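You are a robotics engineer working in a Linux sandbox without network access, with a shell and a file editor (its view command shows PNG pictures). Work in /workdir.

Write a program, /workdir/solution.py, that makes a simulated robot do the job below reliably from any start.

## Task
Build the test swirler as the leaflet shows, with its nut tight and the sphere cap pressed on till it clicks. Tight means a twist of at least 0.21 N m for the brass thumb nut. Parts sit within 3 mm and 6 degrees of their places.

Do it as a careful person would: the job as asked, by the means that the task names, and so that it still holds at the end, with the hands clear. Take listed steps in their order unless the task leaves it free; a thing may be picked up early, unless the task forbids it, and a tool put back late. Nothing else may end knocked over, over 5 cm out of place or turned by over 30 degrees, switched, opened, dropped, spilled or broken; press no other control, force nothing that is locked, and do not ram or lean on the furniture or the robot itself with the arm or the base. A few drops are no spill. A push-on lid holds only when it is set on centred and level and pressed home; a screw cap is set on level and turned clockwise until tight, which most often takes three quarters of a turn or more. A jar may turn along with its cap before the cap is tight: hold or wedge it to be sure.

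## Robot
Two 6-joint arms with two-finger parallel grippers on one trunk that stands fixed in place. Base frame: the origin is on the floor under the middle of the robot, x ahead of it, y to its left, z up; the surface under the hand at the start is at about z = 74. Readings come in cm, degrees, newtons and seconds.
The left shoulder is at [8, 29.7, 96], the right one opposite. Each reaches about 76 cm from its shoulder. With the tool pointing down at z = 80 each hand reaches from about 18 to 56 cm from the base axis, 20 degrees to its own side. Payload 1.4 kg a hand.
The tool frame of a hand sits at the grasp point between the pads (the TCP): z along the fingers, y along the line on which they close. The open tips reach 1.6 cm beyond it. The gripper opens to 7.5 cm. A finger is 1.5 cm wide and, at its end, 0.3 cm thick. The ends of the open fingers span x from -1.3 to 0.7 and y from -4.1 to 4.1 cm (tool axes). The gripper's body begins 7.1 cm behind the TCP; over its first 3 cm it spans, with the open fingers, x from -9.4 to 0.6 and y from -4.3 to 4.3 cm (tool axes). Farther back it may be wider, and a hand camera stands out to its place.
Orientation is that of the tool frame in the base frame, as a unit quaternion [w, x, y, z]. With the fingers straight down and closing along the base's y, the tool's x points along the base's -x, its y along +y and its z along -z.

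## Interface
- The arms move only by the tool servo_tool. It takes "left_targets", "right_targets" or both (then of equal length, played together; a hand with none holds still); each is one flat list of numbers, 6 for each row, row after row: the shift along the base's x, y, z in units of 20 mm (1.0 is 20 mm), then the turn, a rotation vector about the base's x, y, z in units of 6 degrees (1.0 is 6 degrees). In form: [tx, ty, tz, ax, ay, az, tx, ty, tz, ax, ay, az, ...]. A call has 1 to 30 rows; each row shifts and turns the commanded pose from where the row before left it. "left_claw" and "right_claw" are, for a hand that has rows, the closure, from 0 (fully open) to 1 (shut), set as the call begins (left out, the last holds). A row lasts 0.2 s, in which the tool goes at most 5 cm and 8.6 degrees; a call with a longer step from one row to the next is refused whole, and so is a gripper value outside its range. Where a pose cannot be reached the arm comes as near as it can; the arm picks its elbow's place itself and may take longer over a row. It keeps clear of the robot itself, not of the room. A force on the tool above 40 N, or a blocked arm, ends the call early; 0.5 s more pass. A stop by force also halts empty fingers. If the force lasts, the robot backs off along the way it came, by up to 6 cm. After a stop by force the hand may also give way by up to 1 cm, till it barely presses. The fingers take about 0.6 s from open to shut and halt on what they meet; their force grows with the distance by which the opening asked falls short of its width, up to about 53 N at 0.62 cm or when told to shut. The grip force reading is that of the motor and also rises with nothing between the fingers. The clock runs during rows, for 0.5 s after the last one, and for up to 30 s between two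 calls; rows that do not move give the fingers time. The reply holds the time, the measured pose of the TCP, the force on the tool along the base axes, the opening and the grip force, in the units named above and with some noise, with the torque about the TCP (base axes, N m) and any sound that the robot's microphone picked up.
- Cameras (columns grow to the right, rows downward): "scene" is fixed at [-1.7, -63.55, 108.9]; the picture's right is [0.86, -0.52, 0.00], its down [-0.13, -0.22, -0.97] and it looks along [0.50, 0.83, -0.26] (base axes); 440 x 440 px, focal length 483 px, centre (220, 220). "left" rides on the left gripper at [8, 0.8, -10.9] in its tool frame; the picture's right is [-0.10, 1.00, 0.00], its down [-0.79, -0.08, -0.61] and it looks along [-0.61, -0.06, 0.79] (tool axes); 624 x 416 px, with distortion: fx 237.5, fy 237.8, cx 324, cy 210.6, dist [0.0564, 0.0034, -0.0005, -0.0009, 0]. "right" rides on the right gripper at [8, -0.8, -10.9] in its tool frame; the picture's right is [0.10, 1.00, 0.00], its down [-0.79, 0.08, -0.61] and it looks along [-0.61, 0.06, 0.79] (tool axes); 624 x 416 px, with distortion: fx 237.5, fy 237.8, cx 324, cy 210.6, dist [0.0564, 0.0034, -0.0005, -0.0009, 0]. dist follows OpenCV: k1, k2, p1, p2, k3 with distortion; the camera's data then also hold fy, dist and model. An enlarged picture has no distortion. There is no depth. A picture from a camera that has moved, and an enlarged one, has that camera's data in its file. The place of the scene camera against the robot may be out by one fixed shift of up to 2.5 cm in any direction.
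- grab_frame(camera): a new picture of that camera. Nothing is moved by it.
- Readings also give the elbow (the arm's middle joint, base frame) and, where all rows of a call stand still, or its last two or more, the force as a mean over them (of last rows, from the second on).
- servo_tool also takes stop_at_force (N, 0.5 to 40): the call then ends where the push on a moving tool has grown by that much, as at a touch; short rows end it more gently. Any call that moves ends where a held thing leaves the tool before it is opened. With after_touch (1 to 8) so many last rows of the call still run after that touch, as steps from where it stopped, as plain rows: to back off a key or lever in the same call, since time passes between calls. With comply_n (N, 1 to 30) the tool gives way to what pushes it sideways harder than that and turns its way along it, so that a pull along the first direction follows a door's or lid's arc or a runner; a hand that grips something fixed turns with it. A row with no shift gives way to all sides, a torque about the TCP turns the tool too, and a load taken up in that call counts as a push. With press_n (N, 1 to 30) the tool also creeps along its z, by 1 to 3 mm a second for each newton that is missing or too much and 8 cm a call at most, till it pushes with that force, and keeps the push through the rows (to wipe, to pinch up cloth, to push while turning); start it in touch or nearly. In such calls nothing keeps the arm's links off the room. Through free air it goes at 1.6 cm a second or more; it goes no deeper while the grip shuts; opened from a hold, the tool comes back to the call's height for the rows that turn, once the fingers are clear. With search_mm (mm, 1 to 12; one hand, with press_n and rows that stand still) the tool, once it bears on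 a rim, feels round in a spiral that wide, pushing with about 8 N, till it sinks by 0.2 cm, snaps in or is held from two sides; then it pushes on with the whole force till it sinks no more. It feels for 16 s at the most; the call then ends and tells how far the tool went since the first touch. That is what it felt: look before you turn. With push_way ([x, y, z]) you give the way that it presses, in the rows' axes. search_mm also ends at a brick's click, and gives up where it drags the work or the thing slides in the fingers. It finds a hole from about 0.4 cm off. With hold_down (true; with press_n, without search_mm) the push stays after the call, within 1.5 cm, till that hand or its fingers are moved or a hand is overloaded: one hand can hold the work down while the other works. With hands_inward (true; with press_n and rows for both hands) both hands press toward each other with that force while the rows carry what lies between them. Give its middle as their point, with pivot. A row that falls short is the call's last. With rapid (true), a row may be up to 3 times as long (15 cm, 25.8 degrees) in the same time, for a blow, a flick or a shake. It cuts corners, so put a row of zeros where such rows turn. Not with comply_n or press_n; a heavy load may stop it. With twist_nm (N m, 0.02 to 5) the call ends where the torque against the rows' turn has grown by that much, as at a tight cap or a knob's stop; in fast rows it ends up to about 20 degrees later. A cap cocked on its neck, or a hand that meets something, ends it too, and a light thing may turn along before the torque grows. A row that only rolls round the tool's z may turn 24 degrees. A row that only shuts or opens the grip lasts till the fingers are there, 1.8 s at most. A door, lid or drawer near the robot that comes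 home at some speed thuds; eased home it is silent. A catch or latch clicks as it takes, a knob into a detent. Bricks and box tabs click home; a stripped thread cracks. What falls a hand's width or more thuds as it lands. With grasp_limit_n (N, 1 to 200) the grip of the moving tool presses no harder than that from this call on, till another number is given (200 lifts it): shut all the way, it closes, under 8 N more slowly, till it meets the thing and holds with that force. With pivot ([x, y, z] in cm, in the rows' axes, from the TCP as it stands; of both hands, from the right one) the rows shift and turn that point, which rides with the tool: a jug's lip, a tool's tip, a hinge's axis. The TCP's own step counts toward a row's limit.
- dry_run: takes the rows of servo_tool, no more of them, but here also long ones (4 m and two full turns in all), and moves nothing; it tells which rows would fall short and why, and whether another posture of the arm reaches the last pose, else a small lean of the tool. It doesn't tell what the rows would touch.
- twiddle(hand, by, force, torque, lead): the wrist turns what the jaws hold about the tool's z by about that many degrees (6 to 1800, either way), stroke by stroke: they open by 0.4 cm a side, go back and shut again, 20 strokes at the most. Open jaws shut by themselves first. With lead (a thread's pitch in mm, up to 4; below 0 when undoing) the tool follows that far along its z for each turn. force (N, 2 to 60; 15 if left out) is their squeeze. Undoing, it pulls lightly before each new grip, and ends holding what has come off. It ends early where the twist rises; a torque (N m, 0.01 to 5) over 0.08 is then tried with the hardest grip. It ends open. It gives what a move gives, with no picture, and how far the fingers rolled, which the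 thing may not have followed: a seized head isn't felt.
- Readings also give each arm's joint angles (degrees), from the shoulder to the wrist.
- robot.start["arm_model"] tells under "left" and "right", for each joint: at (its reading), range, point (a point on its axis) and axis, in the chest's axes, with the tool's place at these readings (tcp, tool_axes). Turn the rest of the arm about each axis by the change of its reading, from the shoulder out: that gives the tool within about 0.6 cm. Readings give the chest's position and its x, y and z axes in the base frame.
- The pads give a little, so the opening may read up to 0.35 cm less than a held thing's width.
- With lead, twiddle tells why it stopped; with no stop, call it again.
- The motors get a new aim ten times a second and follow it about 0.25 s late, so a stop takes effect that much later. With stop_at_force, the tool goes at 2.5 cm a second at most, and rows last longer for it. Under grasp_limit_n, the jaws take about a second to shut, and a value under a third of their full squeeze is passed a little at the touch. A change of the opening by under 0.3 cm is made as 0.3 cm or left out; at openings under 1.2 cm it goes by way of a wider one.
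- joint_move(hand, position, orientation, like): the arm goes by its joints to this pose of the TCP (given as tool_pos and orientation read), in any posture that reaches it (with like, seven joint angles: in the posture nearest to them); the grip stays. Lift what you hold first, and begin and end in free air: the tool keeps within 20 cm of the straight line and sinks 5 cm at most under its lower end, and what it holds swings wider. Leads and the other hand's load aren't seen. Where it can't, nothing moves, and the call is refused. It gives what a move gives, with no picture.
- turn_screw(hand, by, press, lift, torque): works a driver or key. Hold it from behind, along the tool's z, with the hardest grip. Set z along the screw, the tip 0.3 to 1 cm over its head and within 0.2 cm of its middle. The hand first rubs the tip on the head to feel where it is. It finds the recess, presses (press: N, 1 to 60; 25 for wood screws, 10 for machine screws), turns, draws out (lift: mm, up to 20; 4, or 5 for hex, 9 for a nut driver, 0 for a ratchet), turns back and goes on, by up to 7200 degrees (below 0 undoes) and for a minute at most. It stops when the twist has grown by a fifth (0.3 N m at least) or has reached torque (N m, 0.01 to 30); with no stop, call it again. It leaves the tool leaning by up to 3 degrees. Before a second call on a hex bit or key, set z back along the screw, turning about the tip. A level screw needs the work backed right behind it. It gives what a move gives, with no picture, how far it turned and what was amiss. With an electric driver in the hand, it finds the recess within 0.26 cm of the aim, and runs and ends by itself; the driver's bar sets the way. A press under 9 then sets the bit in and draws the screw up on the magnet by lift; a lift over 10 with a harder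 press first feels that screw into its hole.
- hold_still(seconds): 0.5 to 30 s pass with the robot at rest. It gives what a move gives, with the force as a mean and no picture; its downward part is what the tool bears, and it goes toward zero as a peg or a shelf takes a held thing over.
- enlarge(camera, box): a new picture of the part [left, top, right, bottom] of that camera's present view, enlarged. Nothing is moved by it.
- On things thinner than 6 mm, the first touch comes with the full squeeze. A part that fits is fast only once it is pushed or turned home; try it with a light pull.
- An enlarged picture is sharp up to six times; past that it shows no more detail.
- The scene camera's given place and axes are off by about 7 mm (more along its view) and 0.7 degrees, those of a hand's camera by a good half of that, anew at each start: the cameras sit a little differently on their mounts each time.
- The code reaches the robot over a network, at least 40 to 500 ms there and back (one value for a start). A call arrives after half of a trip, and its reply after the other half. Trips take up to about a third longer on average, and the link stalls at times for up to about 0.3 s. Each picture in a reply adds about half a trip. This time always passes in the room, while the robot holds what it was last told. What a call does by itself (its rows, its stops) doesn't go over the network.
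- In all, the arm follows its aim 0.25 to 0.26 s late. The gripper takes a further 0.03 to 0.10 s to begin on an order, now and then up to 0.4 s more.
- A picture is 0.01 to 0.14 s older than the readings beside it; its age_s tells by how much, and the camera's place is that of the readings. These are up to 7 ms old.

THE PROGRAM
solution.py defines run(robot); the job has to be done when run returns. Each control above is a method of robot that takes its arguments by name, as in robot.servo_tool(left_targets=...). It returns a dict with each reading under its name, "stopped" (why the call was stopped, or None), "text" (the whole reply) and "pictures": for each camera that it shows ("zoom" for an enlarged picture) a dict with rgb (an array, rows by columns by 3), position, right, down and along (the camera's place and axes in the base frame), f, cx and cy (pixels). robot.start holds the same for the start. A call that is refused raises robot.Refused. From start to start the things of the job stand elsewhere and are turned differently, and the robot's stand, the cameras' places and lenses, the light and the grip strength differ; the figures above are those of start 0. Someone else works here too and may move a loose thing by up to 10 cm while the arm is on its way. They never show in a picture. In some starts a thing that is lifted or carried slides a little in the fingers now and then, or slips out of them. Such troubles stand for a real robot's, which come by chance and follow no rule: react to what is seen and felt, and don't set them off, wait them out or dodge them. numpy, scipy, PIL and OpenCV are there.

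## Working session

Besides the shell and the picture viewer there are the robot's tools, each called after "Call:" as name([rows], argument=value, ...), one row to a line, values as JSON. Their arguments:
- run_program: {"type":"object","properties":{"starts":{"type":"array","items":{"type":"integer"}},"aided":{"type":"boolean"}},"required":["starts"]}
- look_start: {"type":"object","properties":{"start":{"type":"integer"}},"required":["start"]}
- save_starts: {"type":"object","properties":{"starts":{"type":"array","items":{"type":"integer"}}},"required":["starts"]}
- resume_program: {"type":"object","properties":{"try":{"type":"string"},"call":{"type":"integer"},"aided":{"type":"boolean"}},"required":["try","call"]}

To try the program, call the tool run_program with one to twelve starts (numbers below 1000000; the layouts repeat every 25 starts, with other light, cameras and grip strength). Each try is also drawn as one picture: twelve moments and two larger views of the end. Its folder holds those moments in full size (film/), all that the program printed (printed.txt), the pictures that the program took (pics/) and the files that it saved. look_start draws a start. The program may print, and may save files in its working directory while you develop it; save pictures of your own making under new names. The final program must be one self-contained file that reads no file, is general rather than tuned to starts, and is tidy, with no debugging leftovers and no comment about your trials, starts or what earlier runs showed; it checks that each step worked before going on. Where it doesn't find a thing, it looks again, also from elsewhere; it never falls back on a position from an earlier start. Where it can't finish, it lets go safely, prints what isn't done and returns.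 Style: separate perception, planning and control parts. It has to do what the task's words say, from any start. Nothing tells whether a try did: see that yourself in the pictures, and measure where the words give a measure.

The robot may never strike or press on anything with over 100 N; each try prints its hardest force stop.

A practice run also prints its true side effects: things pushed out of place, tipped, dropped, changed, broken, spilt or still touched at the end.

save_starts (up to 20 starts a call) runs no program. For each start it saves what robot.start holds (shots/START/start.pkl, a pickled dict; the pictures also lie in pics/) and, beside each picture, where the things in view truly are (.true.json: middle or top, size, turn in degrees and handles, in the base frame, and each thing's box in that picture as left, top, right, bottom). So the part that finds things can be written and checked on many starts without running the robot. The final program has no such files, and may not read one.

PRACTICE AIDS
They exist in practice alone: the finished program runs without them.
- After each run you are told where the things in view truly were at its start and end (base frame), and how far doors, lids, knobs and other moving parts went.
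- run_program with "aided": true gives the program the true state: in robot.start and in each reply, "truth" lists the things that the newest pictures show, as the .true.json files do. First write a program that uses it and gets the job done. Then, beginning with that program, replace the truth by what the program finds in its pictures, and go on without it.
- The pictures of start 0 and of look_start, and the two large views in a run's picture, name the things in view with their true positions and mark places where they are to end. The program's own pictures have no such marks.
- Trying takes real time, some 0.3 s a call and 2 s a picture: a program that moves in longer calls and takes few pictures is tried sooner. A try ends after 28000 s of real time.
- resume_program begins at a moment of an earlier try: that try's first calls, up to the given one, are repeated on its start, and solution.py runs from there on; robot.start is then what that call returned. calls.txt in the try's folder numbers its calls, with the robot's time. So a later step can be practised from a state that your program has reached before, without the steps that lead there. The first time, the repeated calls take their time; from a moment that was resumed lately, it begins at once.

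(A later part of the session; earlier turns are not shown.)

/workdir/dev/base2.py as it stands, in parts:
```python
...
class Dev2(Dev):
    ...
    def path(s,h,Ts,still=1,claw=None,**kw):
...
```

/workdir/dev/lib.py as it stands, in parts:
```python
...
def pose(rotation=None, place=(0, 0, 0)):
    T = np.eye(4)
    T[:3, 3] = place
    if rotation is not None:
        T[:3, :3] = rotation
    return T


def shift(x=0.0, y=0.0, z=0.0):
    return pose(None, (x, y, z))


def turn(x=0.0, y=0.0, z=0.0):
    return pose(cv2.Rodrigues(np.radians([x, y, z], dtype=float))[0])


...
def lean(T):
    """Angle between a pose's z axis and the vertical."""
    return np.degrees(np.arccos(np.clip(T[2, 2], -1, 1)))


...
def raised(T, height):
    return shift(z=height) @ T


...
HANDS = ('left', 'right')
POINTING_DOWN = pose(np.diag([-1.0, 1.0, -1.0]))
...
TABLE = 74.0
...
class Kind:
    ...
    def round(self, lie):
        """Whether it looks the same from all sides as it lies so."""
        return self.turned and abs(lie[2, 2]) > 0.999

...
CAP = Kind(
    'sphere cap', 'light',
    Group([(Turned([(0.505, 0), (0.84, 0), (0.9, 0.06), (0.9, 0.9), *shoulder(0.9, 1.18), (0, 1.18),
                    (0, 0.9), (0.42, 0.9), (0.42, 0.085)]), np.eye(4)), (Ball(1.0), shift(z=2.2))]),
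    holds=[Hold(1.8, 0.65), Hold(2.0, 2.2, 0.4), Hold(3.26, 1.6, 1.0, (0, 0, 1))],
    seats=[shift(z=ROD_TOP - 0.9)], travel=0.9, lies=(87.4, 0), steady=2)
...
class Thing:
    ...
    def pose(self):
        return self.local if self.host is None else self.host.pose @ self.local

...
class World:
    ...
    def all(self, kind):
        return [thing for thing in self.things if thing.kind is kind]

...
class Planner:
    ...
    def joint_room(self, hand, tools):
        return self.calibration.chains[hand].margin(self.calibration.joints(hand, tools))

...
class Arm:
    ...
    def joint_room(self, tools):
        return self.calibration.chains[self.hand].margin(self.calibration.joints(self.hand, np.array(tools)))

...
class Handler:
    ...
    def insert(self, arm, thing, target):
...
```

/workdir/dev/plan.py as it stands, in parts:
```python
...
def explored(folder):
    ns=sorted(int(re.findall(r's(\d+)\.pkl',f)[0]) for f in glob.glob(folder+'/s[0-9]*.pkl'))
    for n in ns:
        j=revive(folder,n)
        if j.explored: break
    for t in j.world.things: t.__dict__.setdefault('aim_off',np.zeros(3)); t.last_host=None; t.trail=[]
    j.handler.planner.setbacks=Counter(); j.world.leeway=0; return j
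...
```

```bash
cd /workdir && cat src/n_job.py src/p_job.py; cat dev/plan.py
```

```text
# =============================================================================
# Control: taking parts and putting them down
# =============================================================================

class Handler:
    NUDGES = ((0, 0), (-0.12, 0), (-0.25, 0), (0.15, 0),  # of each try at a seat: along the pads, and across
              (-0.1, 0.2), (-0.1, -0.2), (-0.45, 0), (0.35, 0))
    HEAVY = 5.0  # N
    HOME = 0.45  # a part that rests nearer than this has gone in
    THIN = 0.7  # a part that lies flatter is taken with the fingertips touching down

    def __init__(self, arms, world, planner, eyes):
        self.arms, self.world, self.planner, self.eyes = arms, world, planner, eyes

    def outline(self, arm):
        """Points of the hand and its load in the tool's frame, their margins, and the load."""
        load = self.world.carried_by(arm)
        points = np.vstack([hand_points(arm.gap)]
                           + [apply(inv(arm.pose) @ thing.pose, thing.kind.points) for thing in load])
        return points, np.r_[HAND_MARGINS, np.zeros(len(points) - len(HAND_MARGINS))], load

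    def travel(self, arm, goal):
        way = self.planner.route(arm.hand, arm.pose, goal, arm.gap, self.world.carried_by(arm))
        if way is None:
            raise Trouble('no free way for the %s arm' % arm.hand)
        if not arm.follow(way):
            raise Trouble('the %s arm was stopped on its way' % arm.hand)

    def rise(self, arm):
        """Straight up, till the hand and its load are above all that stands on the table."""
        lack = AIRSPACE[2] - lowest_point(arm.pose, self.outline(arm)[0])
        if lack > 0:
            arm.glide(self.planner.lifted(arm.hand, arm.pose, arm.pose[2, 3] + lack + 1), 1.5)

    def back_off(self, arm):
        """Takes a hand up; if it carries nothing, it first lets go of what it may have shut on."""
        if arm.squeezing and not self.world.carried_by(arm):
            arm.strain(0)
            arm.open(max(arm.gap + Planner.LETTING_GO, 1.5))
        self.rise(arm)

    def park(self, arm):
        home = self.planner.home(arm.hand)
        if norm(difference(arm.pose, home)[:3]) > 3:
            self.travel(arm, home)

    def arm(self, hand):
        """An arm to work with; the other one gets out of its way."""
        self.park(self.arms[other_hand(hand)])
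        return self.arms[hand]

    def carry(self, move):
        arm, thing = self.arm(move.transfer.hand), move.transfer.thing
        self.take(arm, thing, move.transfer.grip, move.transfer.opening)
        self.put(arm, thing, move.target)

    def put(self, arm, thing, target):
        (self.set_down if target.host is None else self.insert)(arm, thing, target)

    def reach(self, arm, thing, grip, opening):
        """Shuts the fingers on a part; gives its pose as seen, and the tool's before they shut."""
        arm.open(grip.width + opening)
        self.travel(arm, raised(thing.pose @ grip.pose, Planner.APPROACH))
        seen = self.eyes.locate(arm, thing)
        if seen is None:
            raise mislaid(thing.host or thing, 'the %s is not where it was')
        goal = seen @ grip.pose
        arm.glide(raised(goal, Planner.APPROACH - 0.8))
        if not arm.glide(raised(goal, 0.5), 0.5, stop_at_force=12):
            raise mislaid(thing, 'the fingers met something at the %s')
        arm.glide(goal, 0.4)
        arm.settle(goal, 0.12)
        if np.ptp(apply(thing.pose, thing.kind.points)[:, 2]) < self.THIN:
            arm.glide(raised(goal, -0.45), 0.2, touching=True)
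            seen = raised(seen, lowest_point(arm.pose, FINGERTIP_POINTS) - lowest_point(seen, thing.kind.points))
        before = arm.pose
        arm.shut()
        note('shut', thing.kind.name, arm.gap, grip.width, difference(goal, before)[:3], difference(goal, arm.pose))
        if abs(arm.gap + 0.12 - grip.width) > 0.3:
            raise mislaid(thing, 'the fingers missed the %s')
        return seen, before

    def take(self, arm, thing, grip, opening):
        way_out, sidestep = self.planner.way_out(thing), self.planner.sidestep(thing)
        seen, before = self.reach(arm, thing, grip, opening)
        if thing.host is not None:
            again = self.eyes.locate(arm, thing)
            note('again', again is not None and to_step(inv(seen) @ again))
            seen = seen if again is None else again
        self.hold(arm, thing, seen)
        weight = sum(part.kind.weight for part in self.world.carried_by(arm))
        if weight > 2:
            arm.strain(weight)
        if sidestep.any():
            before = shift(*sidestep) @ before
            arm.glide(raised(before, 0.4), 0.5)
        arm.glide(raised(before, way_out if weight < self.HEAVY else 2.5), 0.7)
        note('lifted', difference(before, arm.pose), arm.reply[arm.hand + '_ft_force'])

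    @staticmethod
    def hold(arm, thing, seen):
        """The closing fingers have centred the thing between them."""
        thing.put(seen, arm)
        thing.trail.clear()
        thing.local = shift(y=-apply(thing.local, thing.kind.middle)[1]) @ thing.local

    def best_place(self, arm, thing, target):
        place = self.planner.placing(arm.hand, thing, grip_on(arm, thing), target, -0.3)[1]
        if place is None:
            raise Trouble('no place for the %s as it is held' % thing.kind.name)
        return place

    def set_down(self, arm, thing, target):
        place = self.best_place(arm, thing, target)
        goal = place @ inv(thing.local)
        self.travel(arm, raised(goal, 2.5))
        arm.glide(raised(goal, 1.2), 0.5)
        arm.glide(raised(goal, -0.3), 0.3, touching=True)
        note('down', difference(goal, arm.pose), arm.reply[arm.hand + '_ft_force'])
        self.release(arm, thing, place, None)

    def abandon(self, arm, thing):
        """Lowers a part onto whatever is under it and lets go."""
        arm.glide(raised(arm.pose, TABLE - lowest_point(arm.pose, self.outline(arm)[0])), 0.5, stop_at_force=8)
        self.release(arm, thing, thing.pose, None)

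    def insert(self, arm, thing, target):
        short = []  # how far from home each try was held up
        for nudge in self.NUDGES:
            place = self.best_place(arm, thing, target)
            goal = self.line_up(arm, thing, target, place)
            if thing.kind is SHROUD:
                short.append(self.ease_down(arm, thing, target.host, place, goal))
            else:
                goal = shift(*apply(turn(z=heading(goal[:3, 1]) - 90), (*nudge, 0))) @ goal
                short.append(self.lower(arm, goal, target.travel))
            if short[-1] < self.HOME and (thing.kind is not CAP or self.press(arm)):
                return self.release(arm, thing, target.host.pose @ place, target.host)
            arm.glide(raised(goal, target.travel + Planner.HOVER))
            if thing.kind is PLUG and np.less(short, 1.5).sum() > 1:
                shroud = self.world.all(SHROUD)[0]
                shroud.unseat(shroud.pose, self.world.plate.middle)
                raise Trouble('the shroud is in the way of the neck plug')
        raise Trouble('the %s does not go in' % thing.kind.name)

    def line_up(self, arm, thing, target, place):
        """Brings a part over its place; gives the tool's pose with the part home."""
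        height = target.travel + Planner.HOVER
        hover = raised(target.host.pose @ place @ inv(thing.local), height + 1.5)
        for tool in itertools.islice(self.planner.peering(arm.hand, hover, arm.gap, thing, target.host), 3):
            self.travel(arm, tool)
            goal = self.sight(arm, thing, target.host, place)
            if goal is not None:
                if norm(difference(arm.pose, hover)[:2]) > 2:
                    self.travel(arm, raised(goal, height))
                return goal
        raise mislaid(target.host, 'the %s is not where it was')

    def sight(self, arm, thing, host, place):
        """The tool's pose with the part at a place in the host, as both are seen; None if the host isn't."""
        seen = self.eyes.standing(arm, host, self.eyes.close_up(arm, host, 1))
        return None if seen is None else shift(*thing.aim_off) @ seen @ place @ inv(self.eyes.held(arm, thing))

    def ease_down(self, arm, thing, host, place, goal):
        """Like lower, for the shroud: nothing centres it, so it is aimed anew just over the vanes."""
        arm.glide(raised(goal, thing.kind.travel + 0.5))
        if arm.glide(raised(goal, SKIRT + Planner.HOVER), 0.5, stop_at_force=12):
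            closer = self.sight(arm, thing, host, place)
            note('* closer', closer is not None and difference(goal, closer))
            goal = goal if closer is None else closer
            for height in (SKIRT + 0.5, SKIRT, 0.2):
                arm.glide(raised(goal, height), 0.3)
                note('eased', difference(goal, arm.pose))
            arm.settle(raised(goal, 0.2), 0.05)
            note('eased', difference(goal, arm.pose))
        return difference(goal, arm.pose)[2] - 0.1

    def lower(self, arm, goal, travel):
        """Lowers a part into the mouth of its seat and on; gives how far from home it has come to rest."""
        arm.glide(raised(goal, travel + 1.3))
        arm.glide(raised(goal, travel + 0.45), 0.4)
        arm.settle(raised(goal, travel + 0.45))
        note('mouth', difference(raised(goal, travel + 0.45), arm.pose))
        inside = raised(goal, max(travel - 1.5, -0.3))
        arm.glide(inside, 0.25, stop_at_force=12, touching=True)
        note('in', difference(inside, arm.pose), arm.reply[arm.hand + '_ft_force'])
        if travel > 1.2 and difference(inside, arm.pose)[2] < 0.75:
            arm.glide(raised(goal, -0.3), 0.5, stop_at_force=12, touching=True)
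            note('home', difference(goal, arm.pose), arm.reply[arm.hand + '_ft_force'])
        miss = difference(goal, arm.pose)
        return max(miss[2], norm(miss[:2]) - 0.2)

    @staticmethod
    def press(arm):
        """Presses ever harder until a snap is heard."""
        arm.heard = ''
        for force in range(6, 27, 3):
            if not arm.strain(-force) or 'snap' in arm.heard:
                break
        note('pressed', force, arm.heard, arm.reply[arm.hand + '_ft_force'])
        arm.strain(0)
        return 'snap' in arm.heard

    def release(self, arm, thing, place, host):
        if arm.lift > self.HEAVY:
            arm.strain(0)
        note('letting go', difference(place, thing.pose))
        arm.open(arm.gap + Planner.LETTING_GO + 0.2)
        thing.put(place, host)
        arm.glide(raised(arm.pose, Planner.APPROACH), lift=0)


class Spanner:
    """Screws the nut down with the left hand, stroke by stroke."""

    GRIP = Grip(shift(z=0.7) @ POINTING_DOWN @ shift(z=-PAD), 2.95, 0)
    NEEDED, AIMED_AT = 0.22, 0.32  # N m beyond the friction of free turning
    BEARING = 0.08  # N m at which the nut has met the collar
    LONGEST = 1.6 * 360 * (THREAD_TOP - NUT_HOME) / PITCH

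    def __init__(self, handler):
        self.handler = handler
        self.twists = []  # (degrees turned, N m read)

    @property
    def turned(self):
        return self.twists[-1][0] if self.twists else 0

    def gains(self):
        """Each twist so far beyond the friction of free turning, as the mean of two readings."""
        angles, twists = np.array([(0, 0)] + self.twists).T
        free = twists[angles < self.turned - 240]
        return angles[1:], (twists[1:] + twists[:-1]) / 2 - np.clip(np.median(free) if len(free) else 1, 0, 0.15)

    def ended(self):
        """The twist is there, or it has stopped growing as the fingers slip."""
        angles, gains = self.gains()
        slack = np.r_[0, angles[gains < self.AIMED_AT / 2]][-1]
        return bool(self.twists) and (gains[-1] > self.AIMED_AT or self.turned - slack > 110
                                      or self.turned > self.LONGEST)

    def tighten(self, nut):
        handler, arm = self.handler, self.handler.arm('left')
        stack = [nut.host] + handler.world.carried_by(nut.host)
        gap = self.GRIP.width + Planner.LETTING_GO + 0.3
        span = handler.planner.stroke(arm.hand, nut.pose @ self.GRIP.pose, gap, stack)
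        if span is None or span[0] - span[1] < 50:
            raise Trouble('there is no room to turn the nut')
        first, last = span
        seen, _ = handler.reach(arm, nut, self.GRIP._replace(pose=turn(z=first) @ self.GRIP.pose), Planner.OPENING)
        axis = shift(*seen[:2, 3], seen[2, 3] - nut.local[2, 3]) @ turn(z=heading(seen[:3, 0]))

        def tool(angle):
            return axis @ shift(z=nut.local[2, 3]) @ turn(z=angle) @ self.GRIP.pose

        while True:
            self.stroke(arm, nut, tool, first, last)
            arm.strain(0)
            arm.open(gap)
            if self.ended():
                break
            arm.follow([tool(angle) for angle in np.linspace(last, first, 2 + (first - last) // 8)[1:]])
            arm.settle(tool(first), 0.12)
            arm.shut()
        arm.glide(raised(arm.pose, Planner.APPROACH))
        note('screwed', self.turned, self.gains()[1][-8:])
        reached, self.twists = self.gains()[1][-10:].max(), []
        if reached < self.NEEDED:
            raise Trouble('the nut does not get tight')

    def stroke(self, arm, nut, tool, angle, last):
        """One clockwise stroke; once the nut bears, in short steps that press the plate down against spinning."""
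        while angle > last and not self.ended():
            bearing = bool(self.twists) and self.gains()[1][-1] > self.BEARING
            step = min(12 if bearing else 48, angle - last)
            way = [tool(a) for a in np.linspace(angle, angle - step, 2 + (step - 1) // 8)[1:]]
            if not arm.follow(way, rest=3, lift=-9 if bearing else -3, touching=True):
                raise Trouble('the hand was stopped at the nut')
            angle -= step
            nut.local = raised(nut.local, -min(PITCH * step / 360, nut.local[2, 3] - NUT_HOME))
            self.twists.append((self.turned + step, arm.twist))
            note('twist', self.turned, arm.twist, arm.reply[arm.hand + '_ft_force'], arm.heard)


# =============================================================================
# The job
# =============================================================================

class Job:
    MOST_TROUBLES, MOST_IMPASSES, MOST_STEPS, MOST_SECONDS = 20, 3, 130, 4200  # before giving up

    def __init__(self, robot):
        start = robot.start
        chains = {hand: Chain(start['arm_model'][hand], np.array(start['chest position'])) for hand in HANDS}
        mounts = {hand: inv(pose_read(start, hand)) @ camera_read(start['pictures'][hand]) for hand in HANDS}
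        calibration = Calibration(chains, mounts)
        self.world = World()
        self.arms = {hand: Arm(robot, hand, calibration) for hand in HANDS}
        planner = Planner(self.world, calibration)
        self.strategy = Strategy(self.world, planner)
        self.handler = Handler(self.arms, self.world, planner, Eyes(self.world, calibration))
        self.scout, self.spanner = Scout(self.handler), Spanner(self.handler)
        self.explored = self.tight = False
        self.move = None  # the one that is under way
        self.unchecked = None  # an arm and the part that it has just put down

    def steps_left(self):
        """The leaflet's steps that are not done, in their order: a name and the part that it is about."""
        steps = [('%s put on' % kind.name, kind) for kind in ORDER if self.strategy.loose(kind)]
        if not self.tight:
            steps.insert(len(steps) - len(self.strategy.loose(CAP)), ('nut tightened', None))
        return steps

    def in_hand(self):
        return [thing for thing in self.world.things if isinstance(thing.host, Arm)]

    def advance(self):
        """Does the one thing that is due."""
        if not self.explored:
            self.scout.explore()
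            self.explored = True
        elif self.world.missing():
            self.recover(self.world.missing()[0])
        elif self.unchecked:
            due, self.unchecked = self.unchecked, None
            self.scout.check(*due)
        elif self.in_hand():
            self.put_down(self.in_hand()[0])
        else:
            self.build(self.steps_left()[0][1])

    def recover(self, thing):
        self.scout.recover(thing)
        if thing.host is self.world.plate:
            self.unchecked = self.scout.free_arm(thing.middle), thing

    def build(self, kind):
        move = self.move = self.strategy.next_move(kind) if kind else self.strategy.settle_plate()
        if move:
            self.handler.carry(move)
            self.move, self.unchecked = None, (self.arms[move.transfer.hand], move.transfer.thing)
        elif kind:
            self.loosen(kind)
        else:
            self.spanner.tighten(self.world.all(NUT)[0])
            self.tight = True

    def loosen(self, kind):
        """With no move left: asks for less room, and then looks at the loose parts anew."""
        if self.world.leeway < 1.5:
            self.world.leeway += 0.8
            return
        for thing in self.strategy.loose(kind):
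            if thing.host is None:
                thing.lose()
        raise Impasse('no grip takes the %s to its place' % kind.name)

    def put_down(self, thing):
        """Ends a move that was broken off, or else leaves the part where it can be taken anew."""
        arm = self.handler.arm(thing.host.hand)
        target = self.move.target if self.move else self.strategy.put_away(arm, thing)
        if target:
            self.handler.put(arm, thing, target)
        else:
            self.handler.abandon(arm, thing)
        self.move, self.unchecked = None, (arm, thing)

    def take_stock(self):
        """After a trouble: a move goes on only if its host has to be found first; else its grip is shunned."""
        slipped = [thing for thing in self.in_hand() if not thing.host.grasp]
        for thing in slipped:
            thing.lose()
        if self.move and not (self.in_hand() and self.move.target.host in self.world.missing()):
            self.handler.planner.setbacks[self.move.transfer.key] += not slipped
            self.move = None
        for arm in self.arms.values():
            with suppress(Trouble):
                self.handler.back_off(arm)

    def work(self):
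        troubles = impasses = 0
        for _ in range(self.MOST_STEPS):
            late = max(arm.reply['clock'] for arm in self.arms.values()) > self.MOST_SECONDS
            done = not (self.steps_left() or self.unchecked)
            if done or late or troubles >= self.MOST_TROUBLES or impasses >= self.MOST_IMPASSES:
                break
            try:
                self.advance()
            except Exception as trouble:
                note('!! TROUBLE', trouble if isinstance(trouble, Trouble) else traceback.format_exc())
                print('Trouble:', trouble)
                troubles, impasses = troubles + 1, impasses + isinstance(trouble, Impasse)
                self.take_stock()

    def withdraw(self):
        """Leaves what the hands hold and takes them clear; what is missing may still be where it was last."""
        self.move = None
        for thing in self.world.missing():
            if thing.trail:
                thing.put(thing.trail[0])
        for leave in (self.put_down, lambda thing: self.handler.abandon(thing.host, thing)):
            for thing in self.in_hand():
                with suppress(Trouble):
                    leave(thing)
        for arm in self.arms.values():
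            with suppress(Trouble):
                self.handler.rise(arm)
                self.handler.travel(arm, self.handler.planner.home(arm.hand, aside=0))


def run(robot):
    job = Job(robot)
    job.work()
    job.withdraw()
    left = [name for name, _ in job.steps_left()]
    print('Not done: ' + ', '.join(left) if left else 'The swirler is built.')
"""dry planning on the explored worlds of earlier runs"""
import sys,glob,re; sys.path.insert(0,'/workdir/dev')
from lib import *
def explored(folder):
    ns=sorted(int(re.findall(r's(\d+)\.pkl',f)[0]) for f in glob.glob(folder+'/s[0-9]*.pkl'))
    for n in ns:
        j=revive(folder,n)
        if j.explored: break
    for t in j.world.things: t.__dict__.setdefault('aim_off',np.zeros(3)); t.last_host=None; t.trail=[]
    j.handler.planner.setbacks=Counter(); j.world.leeway=0; return j
def step(j,kind,routes=True):
    P,W=j.handler.planner,j.world; t0=time.time(); m=j.strategy.next_move(kind); dt=time.time()-t0
    if not m and W.leeway<1.5: W.leeway+=.8; return step(j,kind,routes)
    if not m: return None,'NO MOVE %s'%kind.name
    t=m.transfer; th=t.thing; tool=th.pose@t.grip.pose; frm=th.middle
    place=(m.target.host.pose if m.target.host else np.eye(4))@P.placing(t.hand,th,t.grip,m.target)[1]; end=place@t.grip.pose; bad=''
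    if routes:
        if P.route(t.hand,P.home(t.hand),raised(tool,3.5),t.grip.width+t.opening,[]) is None: bad+=' NOROUTE1'
        up=P.way_out(th) if th is not W.plate else 2.5
        th.put(raised(th.pose,up))
        if P.route(t.hand,raised(tool,up),raised(end,m.target.travel+(1.5 if m.target.host else 2.5)),t.grip.width,[th]+W.carried_by(th)) is None: bad+=' NOROUTE2'
    if th.kind.off_balance(place)>1:
        i,T=th.kind.nearest_lie(place); place=shift(*apply(place,th.kind.middle)[:2],TABLE)@turn(z=heading((T@inv(th.kind.lies[i]))[:3,0]))@th.kind.lies[i]; bad+=' tip'
    th.put(place,m.target.host)
    to=m.target.host.kind.name[-5:] if m.target.host else '(%.0f,%.0f L%.0f)'%(*th.middle[:2],lean(th.pose))
    return m,'%s%s%.1f w%.1f%s %.0f/%.0f>%s%s%s'%(th.kind.name.split()[-1][:3],t.hand[0].upper(),t.cost,t.grip.width,'t'*(t.opening<1),lean(tool@POINTING_DOWN),lean(end@POINTING_DOWN),to.replace('plate','P').replace('rack','R'),bad,' %.0fs'%dt*(dt>8)+' lee%.1f'%W.leeway*(W.leeway>0))
def build(j,until=None):
    out=[]
    for kind in ORDER:
        if kind is until: break
        while j.strategy.loose(kind) and len(out)<45:
            m,s=step(j,kind,until is None); out.append(s)
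            if not m: return out
    return out
if __name__=='__main__':
    for f in sys.argv[1:]:
        out=build(explored(f)); print(f,len(out),' | '.join(s for s in out if not re.match(r'vanL(0\.|1\.[0-4]).*>P$',s)),flush=True)
```

```bash
cd /workdir && cat dev/tail.py; cat src/d_hand.py; cat src/b_kin.py | sed -n 1,135p
```

```text
# ---- development harness ----
import pickle, os, time, traceback, sys
np.set_printoptions(precision=2, suppress=True, linewidth=170)
SPY = None
UNTIL = None
class Enough(BaseException): pass
def fmt(x): return '['+' '.join('%.2f'%v for v in np.ravel(x))+']' if isinstance(x,np.ndarray) else '%.2f'%x if isinstance(x,float) else str(x)
def note(*a):
    if SPY is None: return
    with open('notes.txt','a') as f: print(SPY.n,*map(fmt,a),file=f)
def drawn(pic,shape,T,covers=None,gain=1.3,im=None,col=(0,255,0)):
    if im is None: im=np.clip(pic.rgb*gain,0,255).astype(np.uint8)
    eye=pic.camera[:3,3]; s=placed(T,shape.edges(apply(inv(T),eye),6/pic.scale(T[:3,3])))
    if covers is not None: s=s[~covers.hides(eye,s[:,:3])]
    for u,v in pic.pixels(s[:,:3]):
        if abs(u)<5000 and abs(v)<5000: cv2.circle(im,(int(u*16),int(v*16)),10,col,-1,cv2.LINE_AA,4)
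    return im
def shown(picture,f,name,*a):
    if SPY is None: return
    note('  fit',name,f.support,*a)
    os.makedirs('fits',exist_ok=True)
    im=drawn(picture,f.shape,f.pose,f.covers); cv2.putText(im,'%d %s %.2f'%(SPY.n,name,f.support),(4,400),0,.6,(255,255,0),2)
    cv2.imwrite('fits/%04d_%s.jpg'%(SPY.n,name.split()[-1]),im[...,::-1])
class Spy:
    def __init__(s,robot,n=0): s.r=robot; s.start=robot.start; s.Refused=robot.Refused; s.log=[]; s.n=n; s.clock=0; s.truth=robot.start.get('truth')
    def __getattr__(s,name):
        def f(**kw):
            r=getattr(s.r,name)(**kw); s.n+=1; s.clock=r.get('clock',s.clock); s.truth=r.get('truth',s.truth)
            s.log.append((s.n,name,kw,{a:b for a,b in r.items() if a!='pictures'}))
            if r.get('heard'): note('HEARD',r['heard'])
            return r
        return f
FIXED={k.name:k for k in (PLATE,RACK,*ORDER)}; FIXED['nowhere']=Thing.NOWHERE
_S={}
def lazy_surroundings(t,h):
    k=hash(h.tobytes())
    if k not in _S: _S[k]=Surroundings(t,h.astype(float))
    return _S[k]
class Saver(pickle.Pickler):
    def persistent_id(s,o):
        if isinstance(o,Spy): return 'robot'
        if isinstance(o,(Kind,np.ndarray)):
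            for k,v in FIXED.items():
                if o is v: return k
    def reducer_override(s,o):
        if isinstance(o,Surroundings): return lazy_surroundings,(o.table,o.heights.astype(np.uint8))
        if isinstance(o,Picture): o.__dict__.pop('slopes',None); o.__dict__.pop('grain',None)
        return NotImplemented
class Loader(pickle.Unpickler):
    robot=None
    def persistent_load(s,k): return s.robot if k=='robot' else FIXED[k]
    def find_class(s,m,n): return globals()[n] if n in globals() and not m.startswith(('numpy','scipy','builtins','collections','copyreg')) else super().find_class(m,n)
def keep(o,fn):
    me=sys.modules.get(Job.__module__)
    if me is None or getattr(me,'Job',None) is not Job:
        import types; me=sys.modules[Job.__module__]=types.ModuleType(Job.__module__); me.__dict__.update(globals())
    with open(fn,'wb') as f: Saver(f).dump(o)
def fetch(fn,robot=None):
    with open(fn,'rb') as f:
        l=Loader(f); l.robot=robot; return l.load()
def revive(folder,n,robot=None):
    if robot is None:
        robot=Spy(type('R',(),dict(start={},Refused=KeyError))())
    robot.start=fetch(folder+'/start.pkl'); robot.n=n
    return fetch('%s/s%d.pkl'%(folder,n),robot)
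def spied(cls,name,before=None):
    plain=getattr(cls,name)
    def f(self,*a,**k):
        before(self,*a,**k); return plain(self,*a,**k)
    setattr(cls,name,f)
def _advance(job):
    if SPY is None: return
    if UNTIL and job.explored and not job.unchecked and not job.strategy.loose(FIXED[UNTIL]): raise Enough()
    note('## clock',SPY.clock,'cpu',time.process_time(),(job.steps_left() or [['end']])[0][0]); keep(job,'s%d.pkl'%SPY.n)
def _carry(h,m):
    t=m.transfer
    note('==',t.thing.kind.name,t.thing.middle,t.hand,'cost',t.cost,'w',t.grip.width+(t.opening<1)*10,'lean',lean(t.thing.pose@t.grip.pose@POINTING_DOWN),lean(t.grip.pose@POINTING_DOWN),'to',m.target.host.kind.name if m.target.host else to_step(m.target.places[0]))
def _survey(e,views):
    if SPY is not None: keep(views,'views%d.pkl'%SPY.n)
spied(Job,'advance',_advance); spied(Handler,'carry',_carry); spied(Eyes,'survey',_survey)
def _search(s,*a):
    if SPY is not None: keep((s.kind,[(c.picture,c.view.picture,c.view.hand,c.view.read) for c in s.clues],s.world,a),'search%d.pkl'%SPY.n)
spied(Search,'near',_search)
DEPTH=[0]
def eyed(name):
    plain=getattr(Eyes,name)
    def f(self,*a,**k):
        if SPY is not None and not DEPTH[0]:
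            os.makedirs('eyes',exist_ok=True); keep((self,a,k),'eyes/%04d_%s.pkl'%(SPY.n,name))
        DEPTH[0]+=1
        try: return plain(self,*a,**k)
        finally: DEPTH[0]-=1
    setattr(Eyes,name,f)
for _n in ('fingers','sight_plate','standing','identify','trace','locate','held','seated'): eyed(_n)
class Replay:
    Refused=KeyError
    def __init__(s,folder,n=0):
        import glob
        s.start=fetch(folder+'/start.pkl'); s.n=n; s.log={l[0]:l for l in pickle.load(open(folder+'/log.pkl','rb'))}
        files=sorted((f for f in glob.glob(folder+'/pics/*.png') if '/000_' not in f),key=lambda f:int(f.split('/')[-1].split('_')[0]))
        calls=[k for k,l in s.log.items() if l[1] in ('enlarge','grab_frame')]
        s.files=dict(zip(calls,files[-len(calls):]))
    def data(s,n):
        import json
        f=s.files[n]; d=json.load(open(f[:-3]+'json')); d['rgb']=cv2.imread(f)[...,::-1].copy(); return d
    def __getattr__(s,name):
        def f(**kw):
            s.n+=1; _,was,kw0,r=s.log[s.n]; assert was==name,(s.n,was,name)
            if s.n in s.files: r=dict(r,pictures={'zoom' if name=='enlarge' else kw['camera']:s.data(s.n)})
            return r
        return f
_R={}
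def look(fn):
    """eyes, args, kwargs of a saved measurement, with a robot that replays its pictures"""
    folder=os.path.dirname(os.path.dirname(fn))
    if folder not in _R: _R[folder]=Replay(folder)
    _R[folder].n=int(os.path.basename(fn)[:4]); return fetch(fn,_R[folder])
plain_run=run
def run(robot):
    global SPY
    SPY=Spy(robot)
    try:
        if RESUME:
            job=revive(*RESUME,SPY); Job.__new__=lambda c,*a:job if a else object.__new__(c); Job.__init__=lambda *a:None
        keep(SPY.start,'start.pkl')
        plain_run(SPY)
    except Enough: pass
    except Exception: note(traceback.format_exc()); traceback.print_exc()
    note('## end',SPY.clock,'cpu',time.process_time())
    pickle.dump(SPY.log,open('log.pkl','wb'))
# =============================================================================
# The hand's shape, in the tool frame
# =============================================================================

FULL_GAP = 7.5
FINGER_SECTIONS = (  # height z, back edge x, thickness at the front and at the back
    (1.62, -0.56, 0.25, 0.25), (-1.1, -2.8, 0.73, 0.5), (-2.8, -4.75, 1.40, 0.9),
    (-4.25, -6.6, 2.00, 1.6), (-5.05, -9.5, 2.40, 2.4), (-6.5, -9.5, 2.40, 2.4))
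FINGER_FRONT = 0.7
FINGER = [Hull([corner for z, back, front_thickness, back_thickness in pair
                for corner in ((FINGER_FRONT, 0, z), (FINGER_FRONT, front_thickness, z),
                               (back, 0, z), (back, back_thickness, z))])
          for pair in zip(FINGER_SECTIONS, FINGER_SECTIONS[1:])]
PALM = box((-9.4, 0.6), (-4.4, 4.4), (-10.1, -6.4))
WRIST_AND_CAMERA = (box((-8.0, -0.8), (-3.6, 3.6), (-20.0, -10.1)),
                    box((-1.0, 7.6), (-1.5, 1.5), (-13.6, -11.8)),
                    box((7.6, 10.6), (-2.4, 2.4), (-13.6, -10.5)))
FINGER_POINTS = np.vstack([FINGER[0].surface(0.5)] + [part.surface() for part in FINGER[1:]])
PALM_POINTS = np.vstack([part.surface(1.3) for part in (PALM, *WRIST_AND_CAMERA)])
HAND_MARGINS = np.r_[np.tile(np.interp(FINGER_POINTS[:, 2], (-4, 0), (0.4, 0)), 2),
                     np.full(len(PALM_POINTS), 0.7)]
FINGERTIP_POINTS = FINGER[0].surface(0.2)
MIRROR = np.diag([1.0, -1.0, 1.0, 1.0])


def hand_shape(gap):
    """The parts of the hand that stand in its own camera's view."""
    fingers = [(part, side @ shift(y=gap / 2)) for part in FINGER for side in (np.eye(4), MIRROR)]
    return Group(fingers + [(PALM, np.eye(4))])


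def hand_points(gap):
    finger = FINGER_POINTS + [0, gap / 2, 0]
    return np.vstack([finger, apply(MIRROR, finger), PALM_POINTS])


def hull_of(points):
    return points[ConvexHull(points).vertices]


def lowest_point(tools, points):
    """For each tool pose, the height of the lowest of some points that go with it."""
    return (tools[..., 2, :3] @ points.T).min(-1) + tools[..., 2, 3]


def finger_edges(gap):
    """The edges of the fingers that stand out in their own hand's camera."""
    lines = np.array([[(0.714, 0.26, 1.44), (0.70, 0.727, -1.16)],
                      [(0.70, 0.727, -1.16), (0.68, 2.32, -4.96)],
                      [(0.615, 0.10, 1.64), (0.615, 0.24, 1.64)],
                      [(-2.673, 0.07, -0.944), (-4.70, 0.264, -2.73)]]) + [0, gap / 2, 0]
    return Lines(np.vstack([lines, apply(MIRROR, lines)]))


# =============================================================================
# The robot's build
# =============================================================================

HANDS = ('left', 'right')
POINTING_DOWN = pose(np.diag([-1.0, 1.0, -1.0]))


def other_hand(hand):
    return HANDS[1 - HANDS.index(hand)]


class Chain:
    """Forward and inverse kinematics of one arm, from the model that the robot gives."""

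    WEIGHTS = (0, 14, 10, 4.5, 4, 7)  # N, of each link
    STIFFNESS = np.array([82, 82, 82, 40, 12, 12])  # N m per radian, of each joint
    MOST_STRAIN = 8.0  # an arm that lags much farther behind its command counts as blocked
    STAND = (15.6, 42, 85)  # the x of its front, the y of its sides and the z of its top
    BALLS = ((0.2, 10.1, 8.4), (3, 15.8, 6.2), (12.7, 4.2, 3.5))  # round the hand: x and z from the wrist, radius

    def __init__(self, model, chest):
        real = [i for i, axis in enumerate(model['axis']) if norm(axis) > 0.5]
        self.at = np.array(model['at'])[real]
        self.limits = np.array(model['range'])[real]
        self.points = np.array(model['point'])[real] + chest
        self.axes = unit(np.array(model['axis'])[real])
        u, _, v = np.linalg.svd(np.array(model['tool_axes']).T)
        self.tool = pose(u @ v, np.array(model['tcp']) + chest)
        base, shoulder, elbow, bend, side, roll = self.points
        wrist = roll + self.axes[5] * np.dot(side - roll, self.axes[5])
        self.base = base[:2]
        self.wrist = apply(inv(self.tool), wrist)
        self.shoulder = np.array([norm((shoulder - base)[:2]), shoulder[2]])
        self.links = norm(elbow - shoulder), norm(bend - elbow), norm(wrist - bend)
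        across = np.cross(UP, unit((wrist - base) * [1, 1, 0]))
        natural = [UP, across, across, across,
                   np.cross(unit(wrist - bend), across), self.tool[:3, 2]]
        self.signs = np.sign([np.dot(a, b) for a, b in zip(self.axes, natural)])
        self.zero = self.at - self.signs * self._angles(self.tool[None])[0]

    def _angles(self, tools):
        """Joint angles in a plain geometric convention; NaN beyond reach."""
        x, z = tools[:, :3, 0], tools[:, :3, 2]
        wrist = tools[:, :3, :3] @ self.wrist + tools[:, :3, 3]
        flat = wrist[:, :2] - self.base
        swing = np.arctan2(flat[:, 1], flat[:, 0])
        out = np.stack([np.cos(swing), np.sin(swing), 0 * swing], 1)
        across = np.cross(UP, out)
        sideways = np.arcsin(np.clip((z * across).sum(1), -1, 1))
        pitch = np.arctan2((z * out).sum(1), z[:, 2]) % (2 * np.pi)
        upper, fore, last = self.links
        r = norm(flat, axis=1) - self.shoulder[0] - last * np.sin(pitch)
        h = wrist[:, 2] - self.shoulder[1] - last * np.cos(pitch)
        cosine = (r * r + h * h - upper ** 2 - fore ** 2) / (2 * upper * fore)
        elbow = np.arccos(np.where(abs(cosine) <= 1, cosine, np.nan))
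        shoulder = np.arctan2(r, h) - np.arctan2(fore * np.sin(elbow), upper + fore * np.cos(elbow))
        rest = out * np.cos(pitch)[:, None] - UP * np.sin(pitch)[:, None]
        roll = np.arctan2((np.cross(rest, x) * z).sum(1), (rest * x).sum(1))
        return np.degrees(np.stack(
            [swing, shoulder, elbow, pitch - shoulder - elbow, sideways, roll], 1))

    def joints(self, tools):
        """Joint readings for one tool pose or a stack of them."""
        tools = np.asarray(tools)
        q = self.zero + self.signs * self._angles(tools.reshape(-1, 4, 4))
        return q.reshape(tools.shape[:-2] + (6,))

    def margin(self, q):
        """Degrees left to the nearest joint stop, to a stretched elbow, or to the robot's own body."""
        angles = (q - self.zero) * self.signs
        room = np.minimum(q - self.limits[:, 0], self.limits[:, 1] - q).min(-1)
        return np.nan_to_num(np.min([room, angles[..., 2] - 20, 5 * self._body_room(angles)], 0), nan=-90.0)

    def _body_room(self, angles):
        """The room to the stand and to the upper arm, beyond what the robot keeps by itself."""
        swing, shoulder, elbow, wrist, sideways, roll = np.moveaxis(np.radians(angles)[..., None], -2, 0)
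        out = np.concatenate([np.cos(swing), np.sin(swing), 0 * swing], -1)
        across = np.cross(UP, out)
        upper, fore, last = (out * np.sin(a) + UP * np.cos(a) for a in np.cumsum([shoulder, elbow, wrist], 0))
        z = last * np.cos(sideways) + across * np.sin(sideways)
        x = np.cross(across, last) * np.cos(roll) + np.cross(z, np.cross(across, last)) * np.sin(roll)
        root = np.r_[self.base, self.shoulder[1]]
        bend = root + out * self.shoulder[0] + self.links[0] * upper + self.links[1] * fore

        def to_stand(p):
            return norm(np.maximum(np.where([0, 1, 0], abs(p), p) - self.STAND, 0), axis=-1)

        def to_link(p, direction, length):
            along = ((p - root) * direction).sum(-1, keepdims=True).clip(0, length)
            return norm(p - root - along * direction, axis=-1)

        rooms = [to_stand(bend) - 6]
        for ahead, along, radius in self.BALLS:
            p = bend + self.links[2] * last + ahead * x + along * z
            rooms += [to_stand(p) - radius, to_link(p, upper, self.links[0]) - radius - 3.3,
                      to_link(p, -UP, 20) - radius - 5.4]
        return np.min(rooms, 0)

    def frames(self, q):
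        """How each link has moved from the model's posture."""
        T, frames = np.eye(4), []
        for point, axis, angle in zip(self.points, self.axes, q - self.at):
            R = turn(*(axis * angle))[:3, :3]
            T = T @ pose(R, point - R @ point)
            frames.append(T)
        return frames

    def forward(self, q):
        return self.frames(q)[-1] @ self.tool

    def straining(self, tool, force):
        """The pose to command so that the soft arm stays at the given one and exerts a force."""
        if not np.any(force):
            return tool
        q = self.joints(tool)
        torques = [np.cross(tool[:3, 3] - apply(T, point), force) @ T[:3, :3] @ axis / 100
                   for T, point, axis in zip(self.frames(q), self.points, self.axes)]
        give = np.degrees(torques / self.STIFFNESS)
        far = norm(difference(tool, self.forward(q + give))[:3])
        return self.forward(q + give * self.MOST_STRAIN / max(far, self.MOST_STRAIN))

    def loads(self, q):
        """The arm's own weight as a torque (N m) about each joint."""
        frames = self.frames(q)
        points = [apply(T, p) for T, p in zip(frames, self.points)] + [apply(frames[5], self.tool[:3, 3])]
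        moment, weight, torques = np.zeros(3), 0.0, np.zeros(6)
        for i in range(5, 0, -1):
            weight += self.WEIGHTS[i]
            moment += self.WEIGHTS[i] * (points[i] + points[i + 1]) / 2
            axis = frames[i][:3, :3] @ self.axes[i]
            torques[i] = np.cross(moment - weight * points[i], -UP) @ axis / 100
        return torques
```

```bash
cd /workdir && ls dev; cat > /tmp/cap24.py <<'E'
import sys; sys.path.insert(0,'/workdir/dev')
from plan import *
j=explored('/workdir/runs/036_start17'); W=j.world; P=j.handler.planner
cap=W.all(CAP)[0]
print('grips on lying cap:',[(g.width,round(lean(CAP.lies[0]@g.pose@POINTING_DOWN)),round(g.cost,2)) for g in CAP.grips[0]])
for h in (-95,85):
  T=shift(68.2,4.1,TABLE)@turn(z=h)@CAP.lies[0]
  for hand in HANDS:
    out=[]
    for g in CAP.grips[0]:
        tools=T@g.pose
        out.append((g.width,round(lean(tools@POINTING_DOWN)),round(float(P.joint_room(hand,tools[None])[0])),round(float(P.joint_room(hand,raised(tools,3.5)[None])[0]))))
    print(h,hand,[o for o in out if o[2]>-60])
print({h:P.calibration.chains[h].base for h in HANDS}, P.calibration.chains['left'].links,P.calibration.chains['left'].shoulder,P.calibration.chains['left'].limits, P.calibration.chains['left'].wrist)
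E
python3 /tmp/cap24.py
```

```text
__pycache__
base.py
base2.py
brief.sh
build.sh
calib.pkl
drops.py
e1.py
exp.py
exp2.py
lib.py
mont.py
peek.py
plan.py
research.py
stray.py
tail.py
vis.py
vis0.py
grips on lying cap: [(1.8, 0, 0), (1.8, 15, 0), (1.8, 25, np.float64(0.05)), (1.8, 35, np.float64(0.1)), (1.8, 42, np.float64(0.12)), (1.8, 48, np.float64(0.13)), (1.8, 0, 0), (1.8, 15, 0), (1.8, 15, 0), (1.8, 25, np.float64(0.05)), (1.8, 25, 0), (1.8, 35, np.float64(0.1)), (1.8, 35, np.float64(0.08)), (1.8, 42, np.float64(0.12)), (1.8, 48, np.float64(0.13)), (2.0, 0, 0.4), (2.0, 15, 0.4), (2.0, 15, 0.4), (2.0, 25, 0.4), (2.0, 25, 0.4), (2.0, 35, np.float64(0.43)), (2.0, 35, np.float64(0.41)), (2.0, 42, np.float64(0.45)), (2.0, 48, np.float64(0.46)), (2.0, 0, 0.4), (2.0, 15, 0.4), (2.0, 15, 0.4), (2.0, 25, 0.4), (2.0, 25, 0.4), (2.0, 35, np.float64(0.43)), (2.0, 35, np.float64(0.41)), (2.0, 42, np.float64(0.45)), (2.0, 48, np.float64(0.46)), (3.26, 0, 1.0), (3.26, 15, 1.0), (3.26, 15, 1.0), (3.26, 25, np.float64(1.01)), (3.26, 25, 1.0), (3.26, 35, np.float64(1.06)), (3.26, 35, np.float64(1.04)), (3.26, 42, np.float64(1.08)), (3.26, 48, np.float64(1.08)), (3.26, 0, 1.0), (3.26, 15, 1.0), (3.26, 15, 1.0), (3.26, 25, np.float64(1.01)), (3.26, 25, 1.0), (3.26, 35, np.float64(1.06)), (3.26, 35, np.float64(1.04)), (3.26, 42, np.float64(1.08)), (3.26, 48, np.float64(1.08))]
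-95 left [(3.26, 35, -46, -46), (3.26, 48, 5, 4)]
-95 right []
85 left [(3.26, 48, 5, 4), (3.26, 35, -46, -46)]
85 right []
{'left': array([ 6.  , 30.01]), 'right': array([  6.  , -29.99])} (np.float64(26.39809462821134), np.float64(25.229968291696277), np.float64(7.403682639306967)) [ 2. 96.] [[-148.  173.]
 [ -88.  118.]
 [   2.  175.]
 [ -88.   88.]
 [   2.  178.]
 [-118.  118.]] [ -4.4   -0.   -16.62]
```

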